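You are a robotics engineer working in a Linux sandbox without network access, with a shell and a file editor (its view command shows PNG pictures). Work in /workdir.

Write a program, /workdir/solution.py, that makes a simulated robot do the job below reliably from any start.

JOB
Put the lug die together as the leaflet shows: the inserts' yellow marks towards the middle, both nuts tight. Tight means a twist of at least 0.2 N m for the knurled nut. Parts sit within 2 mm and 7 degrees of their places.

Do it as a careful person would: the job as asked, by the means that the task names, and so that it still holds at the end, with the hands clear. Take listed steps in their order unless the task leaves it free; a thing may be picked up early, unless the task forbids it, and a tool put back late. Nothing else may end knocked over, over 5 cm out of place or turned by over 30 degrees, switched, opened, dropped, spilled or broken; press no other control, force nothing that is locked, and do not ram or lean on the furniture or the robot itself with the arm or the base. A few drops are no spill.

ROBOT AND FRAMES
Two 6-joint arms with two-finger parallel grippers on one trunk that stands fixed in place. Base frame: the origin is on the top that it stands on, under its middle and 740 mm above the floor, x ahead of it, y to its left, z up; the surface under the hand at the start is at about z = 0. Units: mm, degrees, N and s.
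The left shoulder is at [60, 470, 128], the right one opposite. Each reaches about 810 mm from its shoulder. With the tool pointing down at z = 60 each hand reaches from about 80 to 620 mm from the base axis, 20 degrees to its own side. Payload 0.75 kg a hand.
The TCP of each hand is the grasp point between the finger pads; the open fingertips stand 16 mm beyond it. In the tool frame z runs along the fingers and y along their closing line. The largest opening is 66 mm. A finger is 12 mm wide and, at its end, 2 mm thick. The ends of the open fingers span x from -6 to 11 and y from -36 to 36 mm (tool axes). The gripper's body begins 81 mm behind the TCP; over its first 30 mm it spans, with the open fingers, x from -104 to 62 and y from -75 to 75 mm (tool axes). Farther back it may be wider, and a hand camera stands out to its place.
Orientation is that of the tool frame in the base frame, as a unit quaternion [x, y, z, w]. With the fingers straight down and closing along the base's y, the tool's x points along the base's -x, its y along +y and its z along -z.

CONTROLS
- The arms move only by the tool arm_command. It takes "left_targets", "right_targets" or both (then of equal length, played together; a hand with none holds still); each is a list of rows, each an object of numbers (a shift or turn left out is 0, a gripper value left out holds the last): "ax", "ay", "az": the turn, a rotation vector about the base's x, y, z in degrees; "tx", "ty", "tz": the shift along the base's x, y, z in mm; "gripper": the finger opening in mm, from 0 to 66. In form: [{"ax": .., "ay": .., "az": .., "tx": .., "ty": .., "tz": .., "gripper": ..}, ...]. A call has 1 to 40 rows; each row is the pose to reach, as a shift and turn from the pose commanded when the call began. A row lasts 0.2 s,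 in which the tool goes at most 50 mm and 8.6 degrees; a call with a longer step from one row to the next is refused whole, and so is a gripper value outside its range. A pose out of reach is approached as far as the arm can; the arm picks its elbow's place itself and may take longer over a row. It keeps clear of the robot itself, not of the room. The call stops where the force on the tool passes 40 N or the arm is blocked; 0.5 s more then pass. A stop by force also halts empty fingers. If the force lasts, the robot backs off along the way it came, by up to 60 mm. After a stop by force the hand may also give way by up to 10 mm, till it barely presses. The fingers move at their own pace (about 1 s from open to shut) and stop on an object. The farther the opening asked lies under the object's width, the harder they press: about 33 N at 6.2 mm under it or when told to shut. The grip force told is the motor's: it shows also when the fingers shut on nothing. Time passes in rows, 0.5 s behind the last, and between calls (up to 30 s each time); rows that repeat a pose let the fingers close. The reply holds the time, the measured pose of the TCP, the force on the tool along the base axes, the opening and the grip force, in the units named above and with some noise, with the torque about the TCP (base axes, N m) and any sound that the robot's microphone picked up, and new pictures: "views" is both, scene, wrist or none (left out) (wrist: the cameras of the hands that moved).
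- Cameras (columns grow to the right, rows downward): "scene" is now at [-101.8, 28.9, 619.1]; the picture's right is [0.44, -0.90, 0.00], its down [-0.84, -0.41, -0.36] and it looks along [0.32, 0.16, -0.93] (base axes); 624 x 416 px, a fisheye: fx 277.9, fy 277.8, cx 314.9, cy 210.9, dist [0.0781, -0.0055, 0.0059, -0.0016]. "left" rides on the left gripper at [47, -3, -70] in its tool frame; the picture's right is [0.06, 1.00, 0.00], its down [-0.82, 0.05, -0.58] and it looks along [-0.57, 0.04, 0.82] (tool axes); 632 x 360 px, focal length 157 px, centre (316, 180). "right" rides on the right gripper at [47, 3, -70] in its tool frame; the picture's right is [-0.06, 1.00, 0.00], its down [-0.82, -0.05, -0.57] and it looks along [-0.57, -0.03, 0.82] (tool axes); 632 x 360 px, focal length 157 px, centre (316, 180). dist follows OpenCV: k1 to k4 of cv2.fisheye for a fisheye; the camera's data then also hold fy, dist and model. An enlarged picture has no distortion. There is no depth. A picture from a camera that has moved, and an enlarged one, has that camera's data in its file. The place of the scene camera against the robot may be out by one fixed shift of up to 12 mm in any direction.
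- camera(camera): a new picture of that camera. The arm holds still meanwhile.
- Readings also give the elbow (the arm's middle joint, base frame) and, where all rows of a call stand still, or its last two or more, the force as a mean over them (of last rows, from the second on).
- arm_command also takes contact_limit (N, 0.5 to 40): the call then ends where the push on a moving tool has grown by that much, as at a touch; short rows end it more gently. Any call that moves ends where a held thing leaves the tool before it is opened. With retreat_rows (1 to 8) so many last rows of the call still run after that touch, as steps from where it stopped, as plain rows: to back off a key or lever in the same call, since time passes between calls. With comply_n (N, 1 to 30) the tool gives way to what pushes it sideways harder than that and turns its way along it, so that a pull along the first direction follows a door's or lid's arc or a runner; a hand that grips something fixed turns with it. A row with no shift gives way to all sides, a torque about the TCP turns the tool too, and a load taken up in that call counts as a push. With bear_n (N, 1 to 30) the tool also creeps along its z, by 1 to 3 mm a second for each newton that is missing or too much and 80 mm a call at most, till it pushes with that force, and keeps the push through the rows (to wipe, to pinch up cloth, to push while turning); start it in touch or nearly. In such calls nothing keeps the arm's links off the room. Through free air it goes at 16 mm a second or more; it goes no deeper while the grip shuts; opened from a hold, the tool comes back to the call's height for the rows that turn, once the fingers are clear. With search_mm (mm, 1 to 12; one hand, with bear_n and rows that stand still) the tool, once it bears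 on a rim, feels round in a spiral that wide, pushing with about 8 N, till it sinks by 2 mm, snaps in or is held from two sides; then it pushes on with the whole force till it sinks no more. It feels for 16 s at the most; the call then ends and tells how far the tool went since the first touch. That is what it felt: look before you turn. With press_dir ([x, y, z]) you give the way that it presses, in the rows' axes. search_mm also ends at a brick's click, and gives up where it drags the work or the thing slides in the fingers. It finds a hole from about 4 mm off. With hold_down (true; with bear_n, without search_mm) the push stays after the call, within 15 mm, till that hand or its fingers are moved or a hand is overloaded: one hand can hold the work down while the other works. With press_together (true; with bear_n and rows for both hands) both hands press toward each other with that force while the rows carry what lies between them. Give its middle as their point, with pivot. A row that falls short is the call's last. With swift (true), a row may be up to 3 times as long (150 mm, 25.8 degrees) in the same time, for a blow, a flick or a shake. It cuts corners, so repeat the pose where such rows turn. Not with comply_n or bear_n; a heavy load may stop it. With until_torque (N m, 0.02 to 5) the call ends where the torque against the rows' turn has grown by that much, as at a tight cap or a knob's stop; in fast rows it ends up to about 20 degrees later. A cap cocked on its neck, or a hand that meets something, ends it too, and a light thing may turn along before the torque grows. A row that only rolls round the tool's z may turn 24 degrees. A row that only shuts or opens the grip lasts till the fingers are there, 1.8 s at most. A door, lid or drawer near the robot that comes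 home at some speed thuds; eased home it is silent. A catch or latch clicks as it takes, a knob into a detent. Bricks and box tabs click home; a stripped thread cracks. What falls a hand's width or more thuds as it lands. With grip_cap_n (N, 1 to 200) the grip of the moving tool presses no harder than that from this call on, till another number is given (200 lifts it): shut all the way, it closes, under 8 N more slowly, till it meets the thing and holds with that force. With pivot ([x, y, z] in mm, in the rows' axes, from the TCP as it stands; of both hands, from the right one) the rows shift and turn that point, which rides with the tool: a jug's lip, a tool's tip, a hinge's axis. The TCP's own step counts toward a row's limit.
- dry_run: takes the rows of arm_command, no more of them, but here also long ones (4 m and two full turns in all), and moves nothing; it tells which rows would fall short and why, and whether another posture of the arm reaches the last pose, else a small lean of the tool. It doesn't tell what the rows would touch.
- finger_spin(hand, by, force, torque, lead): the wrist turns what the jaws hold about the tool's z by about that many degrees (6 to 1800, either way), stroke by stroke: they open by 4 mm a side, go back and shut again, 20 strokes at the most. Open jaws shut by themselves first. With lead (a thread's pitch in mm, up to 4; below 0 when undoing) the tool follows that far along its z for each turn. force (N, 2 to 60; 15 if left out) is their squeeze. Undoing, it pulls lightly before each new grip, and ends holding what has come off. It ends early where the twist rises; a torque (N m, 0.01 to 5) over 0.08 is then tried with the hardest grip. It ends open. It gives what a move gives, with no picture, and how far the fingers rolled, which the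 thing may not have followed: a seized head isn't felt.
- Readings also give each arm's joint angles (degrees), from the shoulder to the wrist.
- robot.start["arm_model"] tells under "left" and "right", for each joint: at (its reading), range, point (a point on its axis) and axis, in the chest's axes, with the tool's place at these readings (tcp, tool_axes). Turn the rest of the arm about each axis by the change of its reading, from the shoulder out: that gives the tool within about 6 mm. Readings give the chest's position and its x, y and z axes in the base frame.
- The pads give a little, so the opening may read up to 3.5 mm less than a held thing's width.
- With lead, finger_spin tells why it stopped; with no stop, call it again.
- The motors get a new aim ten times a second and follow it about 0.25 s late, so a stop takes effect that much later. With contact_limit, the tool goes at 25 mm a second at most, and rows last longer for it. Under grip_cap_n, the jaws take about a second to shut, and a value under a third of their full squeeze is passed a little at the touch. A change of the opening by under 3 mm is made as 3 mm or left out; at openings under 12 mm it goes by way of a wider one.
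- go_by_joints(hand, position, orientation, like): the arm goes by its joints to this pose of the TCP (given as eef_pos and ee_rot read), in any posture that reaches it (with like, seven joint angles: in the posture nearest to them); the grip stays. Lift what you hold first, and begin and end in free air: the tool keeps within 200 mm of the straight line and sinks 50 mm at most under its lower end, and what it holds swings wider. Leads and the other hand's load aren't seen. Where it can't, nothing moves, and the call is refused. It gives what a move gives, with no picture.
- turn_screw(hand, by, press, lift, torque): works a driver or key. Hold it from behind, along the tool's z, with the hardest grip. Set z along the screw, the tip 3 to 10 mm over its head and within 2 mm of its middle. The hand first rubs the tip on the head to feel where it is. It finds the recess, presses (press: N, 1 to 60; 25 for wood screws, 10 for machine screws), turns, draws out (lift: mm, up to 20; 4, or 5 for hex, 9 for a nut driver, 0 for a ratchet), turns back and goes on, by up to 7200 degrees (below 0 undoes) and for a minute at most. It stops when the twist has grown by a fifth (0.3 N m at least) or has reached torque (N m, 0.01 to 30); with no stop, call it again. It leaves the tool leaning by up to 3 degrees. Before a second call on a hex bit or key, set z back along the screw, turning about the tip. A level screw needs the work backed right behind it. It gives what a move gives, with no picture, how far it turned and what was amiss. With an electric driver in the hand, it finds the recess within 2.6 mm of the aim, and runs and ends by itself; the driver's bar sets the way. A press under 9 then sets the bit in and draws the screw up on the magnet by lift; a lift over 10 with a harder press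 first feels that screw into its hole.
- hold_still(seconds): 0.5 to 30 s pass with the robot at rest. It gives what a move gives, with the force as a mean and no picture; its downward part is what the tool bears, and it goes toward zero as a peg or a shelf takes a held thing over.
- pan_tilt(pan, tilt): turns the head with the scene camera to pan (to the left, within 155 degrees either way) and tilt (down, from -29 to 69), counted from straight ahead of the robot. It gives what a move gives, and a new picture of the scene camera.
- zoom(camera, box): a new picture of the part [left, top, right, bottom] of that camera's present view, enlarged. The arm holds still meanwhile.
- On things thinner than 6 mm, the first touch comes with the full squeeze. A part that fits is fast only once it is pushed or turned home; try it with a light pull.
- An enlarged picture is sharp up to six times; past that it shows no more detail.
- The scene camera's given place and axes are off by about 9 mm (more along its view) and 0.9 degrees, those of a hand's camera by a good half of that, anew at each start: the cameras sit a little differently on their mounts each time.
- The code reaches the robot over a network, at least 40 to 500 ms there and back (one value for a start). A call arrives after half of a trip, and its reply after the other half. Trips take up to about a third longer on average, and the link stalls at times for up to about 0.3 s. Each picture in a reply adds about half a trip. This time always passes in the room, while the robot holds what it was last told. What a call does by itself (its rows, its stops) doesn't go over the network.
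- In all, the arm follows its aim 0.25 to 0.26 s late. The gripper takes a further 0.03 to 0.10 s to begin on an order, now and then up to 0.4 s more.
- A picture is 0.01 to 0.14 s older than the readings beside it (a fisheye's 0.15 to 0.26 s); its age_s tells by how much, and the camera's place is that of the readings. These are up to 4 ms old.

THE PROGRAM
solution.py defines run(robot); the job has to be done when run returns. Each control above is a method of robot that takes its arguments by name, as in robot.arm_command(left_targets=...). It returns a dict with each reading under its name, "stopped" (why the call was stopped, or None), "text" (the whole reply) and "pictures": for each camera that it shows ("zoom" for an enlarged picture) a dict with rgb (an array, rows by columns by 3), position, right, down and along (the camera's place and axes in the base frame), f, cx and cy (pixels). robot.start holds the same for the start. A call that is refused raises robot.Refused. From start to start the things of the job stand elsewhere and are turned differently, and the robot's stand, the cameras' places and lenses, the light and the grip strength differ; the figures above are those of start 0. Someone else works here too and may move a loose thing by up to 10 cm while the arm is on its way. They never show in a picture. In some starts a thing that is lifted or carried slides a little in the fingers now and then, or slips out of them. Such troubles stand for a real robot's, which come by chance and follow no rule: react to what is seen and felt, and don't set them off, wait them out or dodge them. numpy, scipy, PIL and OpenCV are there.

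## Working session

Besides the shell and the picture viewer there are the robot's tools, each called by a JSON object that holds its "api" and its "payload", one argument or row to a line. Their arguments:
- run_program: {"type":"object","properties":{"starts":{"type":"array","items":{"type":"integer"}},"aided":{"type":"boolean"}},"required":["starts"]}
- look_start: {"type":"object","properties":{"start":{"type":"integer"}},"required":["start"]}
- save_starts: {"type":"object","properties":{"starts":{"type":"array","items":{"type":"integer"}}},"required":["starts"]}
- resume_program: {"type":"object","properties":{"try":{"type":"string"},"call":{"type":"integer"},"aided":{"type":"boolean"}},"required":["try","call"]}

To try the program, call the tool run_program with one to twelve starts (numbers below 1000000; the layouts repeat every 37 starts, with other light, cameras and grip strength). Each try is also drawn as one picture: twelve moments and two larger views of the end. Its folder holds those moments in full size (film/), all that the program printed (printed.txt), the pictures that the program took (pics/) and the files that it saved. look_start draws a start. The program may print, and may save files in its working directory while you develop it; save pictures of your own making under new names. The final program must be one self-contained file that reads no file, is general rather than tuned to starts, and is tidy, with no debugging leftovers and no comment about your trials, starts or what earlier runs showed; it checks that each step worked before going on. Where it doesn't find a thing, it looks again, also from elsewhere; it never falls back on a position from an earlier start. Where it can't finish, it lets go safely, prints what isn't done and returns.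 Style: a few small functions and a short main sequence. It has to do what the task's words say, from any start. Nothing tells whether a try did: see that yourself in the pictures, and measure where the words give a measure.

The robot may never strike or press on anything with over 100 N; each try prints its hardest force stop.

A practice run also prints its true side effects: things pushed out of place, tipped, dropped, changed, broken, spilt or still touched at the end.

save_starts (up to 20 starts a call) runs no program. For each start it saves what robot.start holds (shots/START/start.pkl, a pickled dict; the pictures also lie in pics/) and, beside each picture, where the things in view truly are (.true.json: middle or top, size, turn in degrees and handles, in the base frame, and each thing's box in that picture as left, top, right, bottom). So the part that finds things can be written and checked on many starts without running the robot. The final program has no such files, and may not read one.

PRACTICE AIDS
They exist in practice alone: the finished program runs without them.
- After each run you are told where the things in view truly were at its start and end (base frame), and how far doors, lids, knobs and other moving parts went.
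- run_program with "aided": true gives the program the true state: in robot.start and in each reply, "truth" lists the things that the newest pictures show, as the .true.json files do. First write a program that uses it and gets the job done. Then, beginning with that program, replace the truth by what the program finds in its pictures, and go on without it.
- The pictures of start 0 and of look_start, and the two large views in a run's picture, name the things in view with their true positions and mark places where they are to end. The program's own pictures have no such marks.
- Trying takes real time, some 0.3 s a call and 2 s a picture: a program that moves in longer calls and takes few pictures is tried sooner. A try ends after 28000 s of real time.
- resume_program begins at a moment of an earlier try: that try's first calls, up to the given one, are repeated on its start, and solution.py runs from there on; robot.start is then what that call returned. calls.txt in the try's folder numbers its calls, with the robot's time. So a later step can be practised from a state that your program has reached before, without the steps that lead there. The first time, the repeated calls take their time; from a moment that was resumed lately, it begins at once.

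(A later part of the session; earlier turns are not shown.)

{"api": "run_program", "payload": {
  "starts": [0,1,2,3,5,6,7,8,9,10,12,19],
  "aided": true
}}

```text
start 0: the program ran to its end; ended at 1599 s after 743 calls; force stops 0; side effects: none; picture: runs/024_start0/film.png
truly, at the start (base frame, mm): die base middle [222.0, -64.0, 43.0], turned 106.0 degrees; spacer rail middle [396.0, 303.0, 17.0], turned 27.0 degrees; spacer rail middle [105.0, 20.0, 17.0], turned -118.0 degrees; ejector plate middle [270.0, 154.0, 5.0], turned 155.0 degrees; ejector pin middle [257.0, -207.0, 32.0], turned -92.0 degrees; ejector pin middle [256.0, -240.0, 32.0], turned -92.0 degrees; return spring middle [100.0, -193.0, 12.0], turned -45.0 degrees; return spring middle [316.0, -187.0, 12.0], turned 5.0 degrees; holder plate middle [402.0, -91.0, 7.0], turned 112.0 degrees; runner block middle [26.0, 202.0, 8.0], turned 173.0 degrees; cavity insert middle [211.0, 307.0, 8.0], turned -34.0 degrees; cavity insert middle [290.0, 274.0, 8.0], turned -6.0 degrees; sprue cone middle [65.0, -290.0, 15.0], turned -135.0 degrees; washer middle [366.0, -280.0, 15.0], turned -105.0 degrees; washer middle [353.0, -328.0, 15.0], turned -105.0 degrees; knurled nut middle [404.0, 178.0, 11.0], turned 163.0 degrees
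truly, at the end (base frame, mm): die base middle [216.0, -65.0, 43.0], turned 104.0 degrees; spacer rail middle [201.0, -3.0, 35.0], turned -76.0 degrees; spacer rail middle [231.0, -126.0, 35.0], turned -76.0 degrees; ejector plate middle [216.0, -65.0, 23.0], turned 103.0 degrees; holder plate middle [217.0, -65.0, 77.0], turned -76.0 degrees; runner block middle [26.0, 202.0, 8.0], turned 173.0 degrees; cavity insert middle [211.0, 307.0, 8.0], turned -34.0 degrees; cavity insert middle [290.0, 274.0, 8.0], turned -6.0 degrees; washer middle [366.0, -280.0, 15.0], turned -105.0 degrees; washer middle [353.0, -328.0, 15.0], turned -105.0 degrees; knurled nut middle [404.0, 178.0, 11.0], turned 163.0 degrees; knurled nut middle [496.0, -318.0, 11.0], turned -17.0 degrees; washer rest middle [360.0, -304.0, 8.0], turned -105.0 degrees; pin stand middle [232.0, -261.0, 7.0], turned -93.0 degrees; thumb nut middle [231.0, -665.0, 7.0], turned -90.0 degrees; cam middle [344.0, -697.0, 15.0], turned 0.0 degrees
                                ~~~~~~~~~~^^^^^^^^^^^^^^^^^^^^^^^
  File "solution.py", line 1034, in fetch
    raise Trouble(f'no {name} is in sight')
<run_path>.Trouble: no holder plate is in sight

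start 1: the program ran to its end; ended at 690 s after 393 calls; force stops 0; side effects: none; picture: runs/024_start1/film.png
truly, at the start (base frame, mm): die base middle [283.0, 34.0, 43.0], turned -87.0 degrees; spacer rail middle [352.0, 225.0, 17.0], turned -77.0 degrees; spacer rail middle [151.0, 138.0, 17.0], turned -108.0 degrees; ejector plate middle [188.0, 332.0, 5.0], turned 22.0 degrees; return spring middle [33.0, -272.0, 12.0], turned 67.0 degrees; return spring middle [342.0, -160.0, 12.0], turned -45.0 degrees; holder plate middle [406.0, -55.0, 7.0], turned -91.0 degrees; runner block middle [419.0, 76.0, 8.0], turned 26.0 degrees; cavity insert middle [255.0, 200.0, 8.0], turned -170.0 degrees; cavity insert middle [434.0, 371.0, 8.0], turned 106.0 degrees; sprue cone middle [344.0, -225.0, 15.0], turned 145.0 degrees; washer middle [238.0, -256.0, 15.0], turned -90.0 degrees; washer middle [238.0, -306.0, 15.0], turned -90.0 degrees; knurled nut middle [223.0, -169.0, 11.0], turned -108.0 degrees; knurled nut middle [362.0, -384.0, 11.0], turned -75.0 degrees; washer rest middle [238.0, -281.0, 8.0], turned -90.0 degrees
truly, at the end (base frame, mm): die base middle [283.0, 34.0, 43.0], turned -87.0 degrees; spacer rail middle [286.0, -29.0, 35.0], turned -87.0 degrees; spacer rail middle [279.0, 97.0, 35.0], turned -87.0 degrees; ejector plate middle [283.0, 34.0, 23.0], turned -87.0 degrees; ejector pin middle [308.0, 54.0, 30.0], turned -126.0 degrees; return spring middle [33.0, -272.0, 12.0], turned 67.0 degrees; return spring middle [342.0, -160.0, 12.0], turned -45.0 degrees; holder plate middle [406.0, -55.0, 7.0], turned -91.0 degrees; runner block middle [419.0, 76.0, 8.0], turned 26.0 degrees; cavity insert middle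 [255.0, 200.0, 8.0], turned -170.0 degrees; cavity insert middle [434.0, 371.0, 8.0], turned 106.0 degrees; sprue cone middle [344.0, -225.0, 15.0], turned 145.0 degrees; washer middle [238.0, -256.0, 15.0], turned -90.0 degrees; washer middle [238.0, -306.0, 15.0], turned -90.0 degrees; knurled nut middle [223.0, -169.0, 11.0], turned -108.0 degrees; knurled nut middle [362.0, -384.0, 11.0], turned -75.0 degrees
                                 ~~~~~~~~~~^^^^^^^^^^^^^^^^^^^^^^^
  File "solution.py", line 1034, in fetch
    raise Trouble(f'no {name} is in sight')
<run_path>.Trouble: no ejector pin is in sight

start 2: the program ran to its end; ended at 695 s after 446 calls; force stops 4, the hardest at 40 N; side effects: wd holder is still touched; picture: runs/024_start2/film.png
truly, at the start (base frame, mm): die base middle [229.0, -40.0, 43.0], turned -90.0 degrees; spacer rail middle [415.0, 134.0, 17.0], turned -75.0 degrees; spacer rail middle [321.0, 309.0, 17.0], turned 141.0 degrees; ejector plate middle [284.0, 183.0, 5.0], turned -169.0 degrees; ejector pin middle [254.0, -185.0, 32.0], turned -100.0 degrees; ejector pin middle [249.0, -218.0, 32.0], turned -100.0 degrees; ejector pin middle [243.0, -250.0, 32.0], turned -100.0 degrees; ejector pin middle [238.0, -283.0, 32.0], turned -100.0 degrees; return spring middle [143.0, -271.0, 12.0], turned -121.0 degrees; return spring middle [448.0, -335.0, 12.0], turned -31.0 degrees; holder plate middle [332.0, 18.0, 7.0], turned 88.0 degrees; runner block middle [423.0, 214.0, 8.0], turned 134.0 degrees; cavity insert middle [118.0, 12.0, 8.0], turned 89.0 degrees; cavity insert middle [406.0, 288.0, 8.0], turned -83.0 degrees; sprue cone middle [425.0, -287.0, 15.0], turned -53.0 degrees; washer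 middle [327.0, -189.0, 15.0], turned -95.0 degrees
truly, at the end (base frame, mm): die base middle [229.0, -40.0, 43.0], turned -90.0 degrees; spacer rail middle [229.0, -103.0, 35.0], turned -90.0 degrees; spacer rail middle [229.0, 23.0, 35.0], turned 90.0 degrees; ejector plate middle [229.0, -40.0, 23.0], turned 90.0 degrees; ejector pin middle [216.0, -13.0, 47.0], turned -120.0 degrees; ejector pin middle [242.0, -14.0, 47.0], turned 180.0 degrees; ejector pin middle [216.0, -66.0, 47.0], turned -31.0 degrees; ejector pin middle [242.0, -66.0, 47.0], turned -79.0 degrees; return spring middle [229.0, -80.0, 40.0], turned -113.0 degrees; return spring middle [229.0, 0.0, 40.0], turned -136.0 degrees; holder plate middle [357.0, -64.0, 90.0], turned 76.0 degrees; runner block middle [423.0, 214.0, 8.0], turned 134.0 degrees; cavity insert middle [118.0, 12.0, 8.0], turned 89.0 degrees; cavity insert middle [406.0, 288.0, 8.0], turned -83.0 degrees; knurled nut middle [306.0, -351.0, 11.0], turned 26.0 degrees; knurled nut middle [382.0, -168.0, 11.0], turned 160.0 degrees
h>.Trouble: the right arm was stopped: stopped in row 3 (right hand): the force on the tool passed its limit at 40 N (the readings are from after the stop); the commanded pose is now the measured one

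start 3: the program ran to its end; ended at 1048 s after 538 calls; force stops 3, the hardest at 40 N; side effects: wd holder is still touched; picture: runs/024_start3/film.png
truly, at the start (base frame, mm): die base middle [135.0, 37.0, 43.0], turned -87.0 degrees; spacer rail middle [296.0, 142.0, 17.0], turned -127.0 degrees; spacer rail middle [110.0, -140.0, 17.0], turned -29.0 degrees; ejector plate middle [25.0, 280.0, 5.0], turned -108.0 degrees; ejector pin middle [165.0, -213.0, 32.0], turned -96.0 degrees; ejector pin middle [161.0, -245.0, 32.0], turned -96.0 degrees; ejector pin middle [158.0, -278.0, 32.0], turned -96.0 degrees; ejector pin middle [154.0, -311.0, 32.0], turned -96.0 degrees; return spring middle [326.0, -95.0, 12.0], turned 0.0 degrees; return spring middle [35.0, -250.0, 12.0], turned 177.0 degrees; holder plate middle [254.0, 12.0, 7.0], turned -99.0 degrees; runner block middle [212.0, 178.0, 8.0], turned -27.0 degrees; cavity insert middle [333.0, 250.0, 8.0], turned 63.0 degrees; cavity insert middle [121.0, 191.0, 8.0], turned -149.0 degrees; sprue cone middle [232.0, -96.0, 15.0], turned 171.0 degrees; washer middle [234.0, -187.0, 15.0], turned -92.0 degrees
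truly, at the end (base frame, mm): die base middle [135.0, 38.0, 43.0], turned -87.0 degrees; spacer rail middle [132.0, 101.0, 35.0], turned -87.0 degrees; spacer rail middle [137.0, -25.0, 35.0], turned -87.0 degrees; ejector plate middle [135.0, 38.0, 23.0], turned -87.0 degrees; ejector pin middle [120.0, 64.0, 47.0], turned -117.0 degrees; ejector pin middle [123.0, 10.0, 47.0], turned -43.0 degrees; ejector pin middle [149.0, 12.0, 47.0], turned -103.0 degrees; return spring middle [133.0, 79.0, 40.0], turned -20.0 degrees; return spring middle [137.0, -3.0, 40.0], turned 161.0 degrees; holder plate middle [253.0, -24.0, 126.0], turned -106.0 degrees; runner block middle [212.0, 178.0, 8.0], turned -27.0 degrees; cavity insert middle [333.0, 250.0, 8.0], turned 63.0 degrees; cavity insert middle [121.0, 191.0, 8.0], turned -149.0 degrees; knurled nut middle [317.0, -335.0, 11.0], turned 11.0 degrees; knurled nut middle [324.0, -218.0, 11.0], turned 116.0 degrees; die leaflet middle [485.0, 0.0, 133.0], turned -90.0 degrees
h>.Trouble: the right arm was stopped: stopped in row 4 (right hand): the force on the tool passed its limit at 40 N (the readings are from after the stop); the commanded pose is now the measured one

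start 5: the program ran to its end; ended at 1263 s after 672 calls; force stops 4, the hardest at 42 N; side effects: wd holder is still touched; picture: runs/024_start5/film.png
truly, at the start (base frame, mm): die base middle [188.0, -11.0, 43.0], turned 87.0 degrees; spacer rail middle [315.0, 131.0, 17.0], turned -2.0 degrees; spacer rail middle [265.0, 315.0, 17.0], turned -98.0 degrees; ejector plate middle [352.0, 245.0, 5.0], turned 10.0 degrees; return spring middle [330.0, 59.0, 12.0], turned -166.0 degrees; return spring middle [391.0, -218.0, 12.0], turned -44.0 degrees; holder plate middle [404.0, 13.0, 7.0], turned -104.0 degrees; runner block middle [177.0, 196.0, 8.0], turned 10.0 degrees; cavity insert middle [410.0, 404.0, 8.0], turned -63.0 degrees; cavity insert middle [432.0, 170.0, 8.0], turned -19.0 degrees; sprue cone middle [304.0, -139.0, 15.0], turned 117.0 degrees; washer middle [260.0, -240.0, 15.0], turned -113.0 degrees; washer middle [240.0, -286.0, 15.0], turned -113.0 degrees; knurled nut middle [355.0, -107.0, 11.0], turned -89.0 degrees; knurled nut middle [317.0, -378.0, 11.0], turned 86.0 degrees; washer rest middle [250.0, -263.0, 8.0], turned -113.0 degrees
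truly, at the end (base frame, mm): die base middle [188.0, -11.0, 43.0], turned 87.0 degrees; spacer rail middle [191.0, 52.0, 35.0], turned -93.0 degrees; spacer rail middle [185.0, -75.0, 35.0], turned 87.0 degrees; ejector plate middle [189.0, -12.0, 23.0], turned -93.0 degrees; return spring middle [190.0, 30.0, 40.0], turned -27.0 degrees; return spring middle [186.0, -51.0, 40.0], turned 19.0 degrees; holder plate middle [353.0, 65.0, 80.0], turned -104.0 degrees; runner block middle [177.0, 196.0, 8.0], turned 10.0 degrees; cavity insert middle [410.0, 404.0, 8.0], turned -63.0 degrees; cavity insert middle [432.0, 170.0, 8.0], turned -19.0 degrees; sprue cone middle [304.0, -139.0, 15.0], turned 117.0 degrees; washer middle [260.0, -240.0, 15.0], turned -113.0 degrees; washer middle [240.0, -286.0, 15.0], turned -113.0 degrees; knurled nut middle [355.0, -107.0, 11.0], turned -89.0 degrees; knurled nut middle [317.0, -378.0, 11.0], turned 86.0 degrees; die leaflet middle [572.0, -7.0, 133.0], turned -90.0 degrees
ath>.Trouble: the left arm was stopped: stopped in row 6 (left hand): the force on the tool passed its limit at 40 N (the readings are from after the stop); the commanded pose is now the measured one

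start 6: the program ran to its end; ended at 810 s after 455 calls; force stops 4, the hardest at 40 N; side effects: wd holder is still touched; picture: runs/024_start6/film.png
truly, at the start (base frame, mm): die base middle [231.0, -34.0, 43.0], turned -108.0 degrees; spacer rail middle [239.0, 386.0, 17.0], turned 132.0 degrees; spacer rail middle [196.0, 198.0, 17.0], turned 152.0 degrees; ejector plate middle [341.0, 171.0, 5.0], turned -79.0 degrees; ejector pin middle [275.0, -216.0, 32.0], turned -107.0 degrees; ejector pin middle [265.0, -248.0, 32.0], turned -107.0 degrees; ejector pin middle [255.0, -280.0, 32.0], turned -107.0 degrees; ejector pin middle [246.0, -311.0, 32.0], turned -107.0 degrees; return spring middle [314.0, -397.0, 12.0], turned 122.0 degrees; return spring middle [149.0, -164.0, 12.0], turned 140.0 degrees; holder plate middle [432.0, -12.0, 7.0], turned -84.0 degrees; runner block middle [242.0, 273.0, 8.0], turned 123.0 degrees; cavity insert middle [434.0, 149.0, 8.0], turned 44.0 degrees; cavity insert middle [405.0, 327.0, 8.0], turned 61.0 degrees; core pin middle [236.0, -205.0, 17.0], turned -107.0 degrees; core pin middle [227.0, -236.0, 17.0], turned -107.0 degrees
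truly, at the end (base frame, mm): die base middle [231.0, -34.0, 43.0], turned -108.0 degrees; spacer rail middle [212.0, -94.0, 35.0], turned -108.0 degrees; spacer rail middle [251.0, 27.0, 35.0], turned 73.0 degrees; ejector plate middle [232.0, -33.0, 23.0], turned -108.0 degrees; ejector pin middle [227.0, -4.0, 47.0], turned -122.0 degrees; ejector pin middle [252.0, -12.0, 47.0], turned 162.0 degrees; ejector pin middle [212.0, -54.0, 47.0], turned -47.0 degrees; ejector pin middle [236.0, -62.0, 47.0], turned -137.0 degrees; return spring middle [218.0, -72.0, 40.0], turned -176.0 degrees; return spring middle [244.0, 5.0, 40.0], turned 139.0 degrees; holder plate middle [423.0, -85.0, 88.0], turned -98.0 degrees; runner block middle [242.0, 273.0, 8.0], turned 123.0 degrees; cavity insert middle [434.0, 149.0, 8.0], turned 44.0 degrees; cavity insert middle [405.0, 327.0, 8.0], turned 61.0 degrees; sprue cone middle [460.0, -118.0, 15.0], turned -156.0 degrees; knurled nut middle [350.0, -61.0, 11.0], turned -107.0 degrees
h>.Trouble: the right arm was stopped: stopped in row 3 (right hand): the force on the tool passed its limit at 40 N (the readings are from after the stop); the commanded pose is now the measured one

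start 7: the program ran to its end; ended at 901 s after 480 calls; force stops 4, the hardest at 40 N; side effects: wd holder is still touched; picture: runs/024_start7/film.png
truly, at the start (base frame, mm): die base middle [206.0, -53.0, 43.0], turned 2.0 degrees; spacer rail middle [248.0, 224.0, 17.0], turned -82.0 degrees; spacer rail middle [239.0, 46.0, 17.0], turned -54.0 degrees; ejector plate middle [327.0, 279.0, 5.0], turned -82.0 degrees; ejector pin middle [258.0, -189.0, 32.0], turned -83.0 degrees; ejector pin middle [262.0, -222.0, 32.0], turned -83.0 degrees; ejector pin middle [266.0, -255.0, 32.0], turned -83.0 degrees; ejector pin middle [270.0, -287.0, 32.0], turned -83.0 degrees; return spring middle [239.0, 117.0, 12.0], turned 87.0 degrees; holder plate middle [392.0, -42.0, 7.0], turned 90.0 degrees; runner block middle [232.0, 272.0, 8.0], turned -90.0 degrees; cavity insert middle [421.0, 288.0, 8.0], turned -80.0 degrees; cavity insert middle [516.0, 315.0, 8.0], turned -174.0 degrees; washer middle [379.0, -174.0, 15.0], turned -120.0 degrees; washer middle [354.0, -218.0, 15.0], turned -120.0 degrees; knurled nut middle [108.0, -271.0, 11.0], turned -127.0 degrees
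truly, at the end (base frame, mm): die base middle [207.0, -53.0, 43.0], turned 2.0 degrees; spacer rail middle [144.0, -55.0, 35.0], turned 1.0 degrees; spacer rail middle [270.0, -50.0, 35.0], turned -178.0 degrees; ejector plate middle [206.0, -52.0, 23.0], turned 2.0 degrees; ejector pin middle [232.0, -38.0, 47.0], turned -24.0 degrees; ejector pin middle [234.0, -64.0, 47.0], turned -89.0 degrees; ejector pin middle [179.0, -41.0, 47.0], turned -118.0 degrees; ejector pin middle [180.0, -66.0, 47.0], turned -178.0 degrees; return spring middle [166.0, -55.0, 40.0], turned 158.0 degrees; return spring middle [247.0, -51.0, 40.0], turned 141.0 degrees; holder plate middle [404.0, -112.0, 102.0], turned 60.0 degrees; runner block middle [232.0, 272.0, 8.0], turned -90.0 degrees; cavity insert middle [421.0, 288.0, 8.0], turned -80.0 degrees; cavity insert middle [516.0, 315.0, 8.0], turned -174.0 degrees; washer middle [379.0, -174.0, 15.0], turned -120.0 degrees; washer middle [354.0, -218.0, 15.0], turned -120.0 degrees
h>.Trouble: the right arm was stopped: stopped in row 4 (right hand): the force on the tool passed its limit at 40 N (the readings are from after the stop); the commanded pose is now the measured one

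start 8: the program ran to its end; ended at 1047 s after 587 calls; force stops 0; side effects: none; picture: runs/024_start8/film.png
truly, at the start (base frame, mm): die base middle [117.0, -27.0, 43.0], turned -82.0 degrees; spacer rail middle [-23.0, 300.0, 17.0], turned -52.0 degrees; spacer rail middle [235.0, 139.0, 17.0], turned 106.0 degrees; ejector plate middle [267.0, 309.0, 5.0], turned -143.0 degrees; holder plate middle [268.0, -44.0, 7.0], turned 85.0 degrees; runner block middle [219.0, 89.0, 8.0], turned -95.0 degrees; cavity insert middle [299.0, 128.0, 8.0], turned 11.0 degrees; cavity insert middle [285.0, 427.0, 8.0], turned -18.0 degrees; washer middle [211.0, -171.0, 15.0], turned -68.0 degrees; washer middle [229.0, -217.0, 15.0], turned -68.0 degrees; knurled nut middle [296.0, -178.0, 11.0], turned 122.0 degrees; knurled nut middle [299.0, -274.0, 11.0], turned -77.0 degrees; washer rest middle [220.0, -194.0, 8.0], turned -68.0 degrees; pin stand middle [85.0, -258.0, 7.0], turned -91.0 degrees
truly, at the end (base frame, mm): die base middle [116.0, -27.0, 43.0], turned -82.0 degrees; spacer rail middle [125.0, -90.0, 35.0], turned 98.0 degrees; spacer rail middle [108.0, 35.0, 35.0], turned 98.0 degrees; ejector plate middle [116.0, -27.0, 23.0], turned 98.0 degrees; holder plate middle [116.0, -27.0, 69.0], turned 98.0 degrees; runner block middle [219.0, 89.0, 8.0], turned -95.0 degrees; cavity insert middle [299.0, 128.0, 8.0], turned 11.0 degrees; cavity insert middle [285.0, 427.0, 8.0], turned -18.0 degrees; washer middle [211.0, -171.0, 15.0], turned -68.0 degrees; washer middle [229.0, -217.0, 15.0], turned -68.0 degrees; knurled nut middle [296.0, -178.0, 11.0], turned 122.0 degrees; knurled nut middle [299.0, -274.0, 11.0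], turned -77.0 degrees; door plate middle [316.0, -696.0, 15.0], turned -90.0 degrees; cam middle [244.0, -697.0, 15.0], turned 0.0 degrees; plate rest middle [286.0, -700.0, 7.0], turned -90.0 degrees; washer rest middle [220.0, -194.0, 8.0], turned -68.0 degrees
die)] if die else []
              ~~~~~~~~~~^^^^^^^^^^^^^^^^^^^
  File "solution.py", line 516, in follow_die
    raise Trouble('the die is not in sight')
<run_path>.Trouble: the die is not in sight

start 9: the program ran to its end; ended at 1420 s after 808 calls; force stops 0; side effects: none; picture: runs/024_start9/film.png
truly, at the start (base frame, mm): die base middle [214.0, 0.0, 43.0], turned -83.0 degrees; spacer rail middle [175.0, 185.0, 17.0], turned 154.0 degrees; spacer rail middle [97.0, 163.0, 17.0], turned 51.0 degrees; ejector plate middle [333.0, 155.0, 5.0], turned 81.0 degrees; ejector pin middle [272.0, -261.0, 32.0], turned -121.0 degrees; ejector pin middle [255.0, -290.0, 32.0], turned -121.0 degrees; ejector pin middle [238.0, -318.0, 32.0], turned -121.0 degrees; ejector pin middle [221.0, -347.0, 32.0], turned -121.0 degrees; return spring middle [185.0, -182.0, 12.0], turned 171.0 degrees; return spring middle [466.0, -296.0, 12.0], turned 162.0 degrees; holder plate middle [349.0, -23.0, 7.0], turned -109.0 degrees; runner block middle [364.0, 328.0, 8.0], turned 73.0 degrees; cavity insert middle [255.0, 161.0, 8.0], turned -14.0 degrees; cavity insert middle [538.0, 314.0, 8.0], turned 168.0 degrees; core pin middle [221.0, -269.0, 17.0], turned -121.0 degrees; sprue cone middle [182.0, -129.0, 15.0], turned -62.0 degrees
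truly, at the end (base frame, mm): die base middle [214.0, 0.0, 43.0], turned -83.0 degrees; spacer rail middle [206.0, 62.0, 35.0], turned 96.0 degrees; spacer rail middle [221.0, -63.0, 35.0], turned 97.0 degrees; ejector plate middle [213.0, 0.0, 23.0], turned 97.0 degrees; ejector pin middle [197.0, 25.0, 47.0], turned -113.0 degrees; ejector pin middle [223.0, 28.0, 47.0], turned 172.0 degrees; ejector pin middle [203.0, -28.0, 47.0], turned -23.0 degrees; ejector pin middle [229.0, -25.0, 47.0], turned -99.0 degrees; return spring middle [209.0, 40.0, 40.0], turned -151.0 degrees; holder plate middle [213.0, 0.0, 59.0], turned -83.0 degrees; runner block middle [213.0, -2.0, 67.0], turned 97.0 degrees; cavity insert middle [216.0, -27.0, 67.0], turned 97.0 degrees; cavity insert middle [210.0, 27.0, 67.0], turned -83.0 degrees; core pin middle [212.0, -28.0, 75.0], turned -83.0 degrees; sprue cone middle [213.0, -2.0, 80.0], turned -26.0 degrees; washer middle [221.0, -62.0, 67.0], turned 163.0 degrees
^^^^^^^^^^^^^^^^^^^^^^^^^^^^^^^^^^^^^^^^^^^^^^^^^^
  File "solution.py", line 911, in locate
    raise Trouble(f'the {thing.name} is not where it was')
<run_path>.Trouble: the nut is not where it was

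start 10: the program ran to its end; ended at 727 s after 428 calls; force stops 4, the hardest at 40 N; side effects: wd holder is still touched; picture: runs/024_start10/film.png
truly, at the start (base frame, mm): die base middle [290.0, -24.0, 43.0], turned -92.0 degrees; spacer rail middle [21.0, 211.0, 17.0], turned 26.0 degrees; spacer rail middle [361.0, 322.0, 17.0], turned -9.0 degrees; ejector plate middle [464.0, 359.0, 5.0], turned 164.0 degrees; ejector pin middle [278.0, -178.0, 32.0], turned -102.0 degrees; ejector pin middle [271.0, -210.0, 32.0], turned -102.0 degrees; ejector pin middle [264.0, -242.0, 32.0], turned -102.0 degrees; ejector pin middle [257.0, -274.0, 32.0], turned -102.0 degrees; return spring middle [278.0, -388.0, 12.0], turned 118.0 degrees; return spring middle [404.0, -184.0, 12.0], turned 104.0 degrees; holder plate middle [411.0, -34.0, 7.0], turned -106.0 degrees; runner block middle [270.0, 116.0, 8.0], turned 29.0 degrees; cavity insert middle [425.0, 188.0, 8.0], turned -80.0 degrees; cavity insert middle [358.0, 178.0, 8.0], turned 32.0 degrees; core pin middle [239.0, -169.0, 17.0], turned -102.0 degrees; core pin middle [232.0, -201.0, 17.0], turned -102.0 degrees
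truly, at the end (base frame, mm): die base middle [290.0, -24.0, 43.0], turned -92.0 degrees; spacer rail middle [289.0, -87.0, 35.0], turned -91.0 degrees; spacer rail middle [292.0, 39.0, 35.0], turned -92.0 degrees; ejector plate middle [290.0, -24.0, 23.0], turned 88.0 degrees; ejector pin middle [277.0, 3.0, 47.0], turned -108.0 degrees; ejector pin middle [304.0, 2.0, 47.0], turned -170.0 degrees; ejector pin middle [276.0, -50.0, 47.0], turned -32.0 degrees; ejector pin middle [302.0, -51.0, 47.0], turned -131.0 degrees; return spring middle [289.0, -64.0, 40.0], turned -159.0 degrees; return spring middle [292.0, 17.0, 40.0], turned 158.0 degrees; holder plate middle [392.0, -97.0, 89.0], turned -111.0 degrees; runner block middle [270.0, 116.0, 8.0], turned 29.0 degrees; cavity insert middle [425.0, 188.0, 8.0], turned -80.0 degrees; cavity insert middle [358.0, 178.0, 8.0], turned 32.0 degrees; core pin middle [238.0, -173.0, 17.0], turned -104.0 degrees; core pin middle [230.0, -205.0, 17.0], turned -104.0 degrees
h>.Trouble: the right arm was stopped: stopped in row 3 (right hand): the force on the tool passed its limit at 40 N (the readings are from after the stop); the commanded pose is now the measured one

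start 12: the program ran to its end; ended at 763 s after 417 calls; force stops 4, the hardest at 40 N; side effects: wd holder is still touched; picture: runs/024_start12/film.png
truly, at the start (base frame, mm): die base middle [223.0, 1.0, 43.0], turned -108.0 degrees; spacer rail middle [342.0, -113.0, 17.0], turned 141.0 degrees; spacer rail middle [322.0, 280.0, 17.0], turned 120.0 degrees; ejector plate middle [156.0, 312.0, 5.0], turned -23.0 degrees; return spring middle [249.0, 209.0, 12.0], turned -58.0 degrees; return spring middle [201.0, 154.0, 12.0], turned 131.0 degrees; holder plate middle [427.0, -40.0, 7.0], turned -98.0 degrees; runner block middle [392.0, 118.0, 8.0], turned 134.0 degrees; cavity insert middle [358.0, 416.0, 8.0], turned 138.0 degrees; cavity insert middle [430.0, 192.0, 8.0], turned -50.0 degrees; sprue cone middle [343.0, -44.0, 15.0], turned 106.0 degrees; washer middle [351.0, -219.0, 15.0], turned -92.0 degrees; washer middle [349.0, -269.0, 15.0], turned -92.0 degrees; knurled nut middle [217.0, -343.0, 11.0], turned -34.0 degrees; knurled nut middle [442.0, -192.0, 11.0], turned 78.0 degrees; die leaflet middle [585.0, 0.0, 133.0], turned -90.0 degrees
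truly, at the end (base frame, mm): die base middle [223.0, 1.0, 43.0], turned -108.0 degrees; spacer rail middle [203.0, -59.0, 35.0], turned -108.0 degrees; spacer rail middle [242.0, 61.0, 35.0], turned 72.0 degrees; ejector plate middle [223.0, 1.0, 23.0], turned 72.0 degrees; ejector pin middle [216.0, 27.0, 47.0], turned -153.0 degrees; ejector pin middle [202.0, -20.0, 47.0], turned -78.0 degrees; ejector pin middle [232.0, -27.0, 47.0], turned -152.0 degrees; return spring middle [236.0, 40.0, 40.0], turned 76.0 degrees; return spring middle [210.0, -38.0, 40.0], turned -85.0 degrees; holder plate middle [408.0, -107.0, 92.0], turned -111.0 degrees; runner block middle [392.0, 118.0, 8.0], turned 134.0 degrees; cavity insert middle [358.0, 416.0, 8.0], turned 138.0 degrees; cavity insert middle [430.0, 192.0, 8.0], turned -50.0 degrees; sprue cone middle [343.0, -44.0, 15.0], turned 106.0 degrees; washer middle [351.0, -219.0, 15.0], turned -92.0 degrees; washer middle [349.0, -269.0, 15.0], turned -92.0 degrees
h>.Trouble: the right arm was stopped: stopped in row 4 (right hand): the force on the tool passed its limit at 40 N (the readings are from after the stop); the commanded pose is now the measured one

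start 19: the program ran to its end; ended at 802 s after 515 calls; force stops 0; side effects: wd spring1 is still touched; picture: runs/024_start19/film.png
truly, at the start (base frame, mm): die base middle [8.0, -160.0, 43.0], turned -92.0 degrees; spacer rail middle [260.0, -10.0, 17.0], turned -170.0 degrees; spacer rail middle [312.0, 182.0, 17.0], turned 136.0 degrees; ejector plate middle [317.0, 279.0, 5.0], turned 0.0 degrees; ejector pin middle [221.0, -209.0, 32.0], turned -85.0 degrees; ejector pin middle [224.0, -242.0, 32.0], turned -85.0 degrees; ejector pin middle [227.0, -274.0, 32.0], turned -85.0 degrees; ejector pin middle [230.0, -307.0, 32.0], turned -85.0 degrees; return spring middle [270.0, -93.0, 12.0], turned -150.0 degrees; holder plate middle [353.0, 11.0, 7.0], turned -115.0 degrees; runner block middle [210.0, 356.0, 8.0], turned 115.0 degrees; cavity insert middle [166.0, 219.0, 8.0], turned 76.0 degrees; cavity insert middle [170.0, 97.0, 8.0], turned 122.0 degrees; sprue cone middle [257.0, -142.0, 15.0], turned 123.0 degrees; washer middle [314.0, -200.0, 15.0], turned -88.0 degrees; washer middle [315.0, -250.0, 15.0], turned -88.0 degrees
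truly, at the end (base frame, mm): die base middle [7.0, -161.0, 43.0], turned -91.0 degrees; spacer rail middle [8.0, -98.0, 35.0], turned -90.0 degrees; spacer rail middle [6.0, -224.0, 35.0], turned -92.0 degrees; ejector plate middle [7.0, -161.0, 23.0], turned 89.0 degrees; return spring middle [270.0, -93.0, 12.0], turned -150.0 degrees; return spring middle [321.0, 451.0, 241.0], turned -15.0 degrees; holder plate middle [353.0, 11.0, 7.0], turned -115.0 degrees; runner block middle [210.0, 356.0, 8.0], turned 115.0 degrees; cavity insert middle [166.0, 219.0, 8.0], turned 76.0 degrees; cavity insert middle [170.0, 97.0, 8.0], turned 122.0 degrees; sprue cone middle [257.0, -142.0, 15.0], turned 123.0 degrees; washer middle [314.0, -200.0, 15.0], turned -88.0 degrees; washer middle [315.0, -250.0, 15.0], turned -88.0 degrees; knurled nut middle [172.0, -19.0, 11.0], turned 5.0 degrees; knurled nut middle [60.0, -306.0, 11.0], turned -48.0 degrees; pin stand middle [204.0, -262.0, 7.0], turned -86.0 degrees
      ~~~~~~~~~~^^^^^^^^^^^^^^^^^^^^^^^^^^^^^^^^^^^^^^^^^^^^^^^^^^^^^^^
  File "solution.py", line 576, in solve
    raise Trouble('a pose is out of reach')
<run_path>.Trouble: a pose is out of reach
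```

```bash
cd /workdir && for s in 0 1 2 3 5 6 7 8 9 10 12 19; do echo "--- $s"; awk '/=====/{st=$4" "$5} /TROUBLE|!!/{print st, $0}' runs/024_start$s/dev.txt | sed 's/; the commanded.*//; s/the force on the tool passed its limit at/force/; s/(the readings.*//' | grep -v "TROUBLE.*was stopped" | cut -c1-150 | head -9; done; grep -h "learn" runs/024*/dev.txt | awk '{print $NF}' | tr '\n' ' '; grep "STEP 9" runs/024*/dev.txt | cut -c1-100
```

```text
--- 0
9 holder [514] TROUBLE fill Trouble the holder plate does not go in
9 holder [616] TROUBLE fill Trouble the holder plate does not go in
9 holder [725] TROUBLE fill Trouble the die base is not where it was
9 holder [743] TROUBLE fill Trouble no holder plate is in sight
--- 1
4 ejector [271] TROUBLE fill Trouble a pose is out of reach
6 ejector [348] TROUBLE fill Trouble no ejector pin is in sight
6 ejector [367] TROUBLE fill Trouble no ejector pin is in sight
6 ejector [380] TROUBLE fill Trouble no ejector pin is in sight
6 ejector [393] TROUBLE fill Trouble no ejector pin is in sight
--- 2
9 holder [434]   !! arm_command stopped in row 4 (right hand): force 40 N 
9 holder [438]   !! arm_command stopped in row 3 (right hand): force 40 N 
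9 holder [442]   !! arm_command stopped in row 4 (right hand): force 40 N 
9 holder [446]   !! arm_command stopped in row 3 (right hand): force 40 N 
--- 3
9 holder [526] TROUBLE fill Trouble the holder plate does not go in
9 holder [530]   !! arm_command stopped in row 4 (right hand): force 40 N 
9 holder [534]   !! arm_command stopped in row 4 (right hand): force 40 N 
9 holder [538]   !! arm_command stopped in row 4 (right hand): force 40 N 
--- 5
2 ejector [179] TROUBLE fill Trouble the ejector plate is not where it was
7 spring [382]   !! arm_command stopped in row 3 (left hand): force 42 N 
7 spring [481] TROUBLE fill Trouble the spring does not go in
9 holder [662]   !! arm_command stopped in row 3 (left hand): the arm was blocked
9 holder [665]   !! arm_command stopped in row 4 (left hand): force 40 N 
9 holder [669]   !! arm_command stopped in row 2 (left hand): force 40 N 
9 holder [672]   !! arm_command stopped in row 6 (left hand): force 40 N 
--- 6
0 rail [103] TROUBLE fill Trouble the rail is not where it was
9 holder [443]   !! arm_command stopped in row 4 (right hand): force 40 N 
9 holder [447]   !! arm_command stopped in row 3 (right hand): force 40 N 
9 holder [451]   !! arm_command stopped in row 3 (right hand): force 40 N 
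9 holder [455]   !! arm_command stopped in row 3 (right hand): force 40 N 
--- 7
0 rail [105] TROUBLE fill Trouble the rail is not where it was
9 holder [468]   !! arm_command stopped in row 5 (right hand): force 40 N 
9 holder [472]   !! arm_command stopped in row 4 (right hand): force 40 N 
9 holder [476]   !! arm_command stopped in row 4 (right hand): force 40 N 
9 holder [480]   !! arm_command stopped in row 4 (right hand): force 40 N 
--- 8
2 ejector [196]   !! arm_command stopped in row 4 (left hand): the held thing left the tool
2 ejector [233]   !! arm_command stopped in row 6 (left hand): the held thing left the tool
9 holder [542]   !! arm_command stopped in row 5 (right hand): the held thing left the tool
9 holder [561] TROUBLE survey Trouble the die is not in sight
9 holder [561] TROUBLE recover Trouble the die is not in sight
9 holder [574] TROUBLE survey Trouble the die is not in sight
9 holder [574] TROUBLE recover Trouble the die is not in sight
9 holder [587] TROUBLE survey Trouble the die is not in sight
9 holder [587] TROUBLE recover Trouble the die is not in sight
--- 9
0 rail [102] TROUBLE fill Trouble the rail is not where it was
19 nut [739] TROUBLE fill Trouble the nut is not where it was
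19 nut [762] TROUBLE fill Trouble the nut is not where it was
19 nut [785] TROUBLE fill Trouble the nut is not where it was
19 nut [808] TROUBLE fill Trouble the nut is not where it was
--- 10
9 holder [416]   !! arm_command stopped in row 3 (right hand): force 40 N 
9 holder [420]   !! arm_command stopped in row 2 (right hand): force 40 N 
9 holder [424]   !! arm_command stopped in row 3 (right hand): force 40 N 
9 holder [428]   !! arm_command stopped in row 3 (right hand): force 40 N 
--- 12
9 holder [405]   !! arm_command stopped in row 5 (right hand): force 40 N 
9 holder [409]   !! arm_command stopped in row 3 (right hand): force 40 N 
9 holder [413]   !! arm_command stopped in row 3 (right hand): force 40 N 
9 holder [417]   !! arm_command stopped in row 4 (right hand): force 40 N 
--- 19
1 rail [155]   !! arm_command stopped in row 5 (left hand): the held thing left the tool
7 spring [461] TROUBLE fill Trouble a pose is out of reach
7 spring [479] TROUBLE fill Trouble a pose is out of reach
7 spring [497] TROUBLE fill Trouble a pose is out of reach
7 spring [515] TROUBLE fill Trouble a pose is out of reach
1.12 0.88 1.31 1.06 0.84 1.43 0.88 1.46 1.62 1.23 1.67 1.18 0.77 0.73 0.83 1.29 1.10 0.86 0.83 1.48 0.96 1.20 1.01 1.47 runs/024_start0/dev.txt:[421] ===== STEP 9 holder plate real 1071 robot 1029 sim 842.3
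runs/024_start10/dev.txt:[405] ===== STEP 9 holder plate real 842 robot 801 sim 688.4
runs/024_start12/dev.txt:[388] ===== STEP 9 holder plate real 860 robot 816 sim 711.3
runs/024_start2/dev.txt:[414] ===== STEP 9 holder plate real 797 robot 753 sim 646.8
runs/024_start3/dev.txt:[435] ===== STEP 9 holder plate real 1087 robot 1039 sim 836.7
runs/024_start5/dev.txt:[638] ===== STEP 9 holder plate real 1981 robot 1920 sim 1205.6
runs/024_start6/dev.txt:[432] ===== STEP 9 holder plate real 898 robot 853 sim 768.5
runs/024_start7/dev.txt:[452] ===== STEP 9 holder plate real 1035 robot 991 sim 846.6
runs/024_start8/dev.txt:[507] ===== STEP 9 holder plate real 1226 robot 1169 sim 935.2
runs/024_start9/dev.txt:[397] ===== STEP 9 holder plate real 902 robot 857 sim 731.5
```

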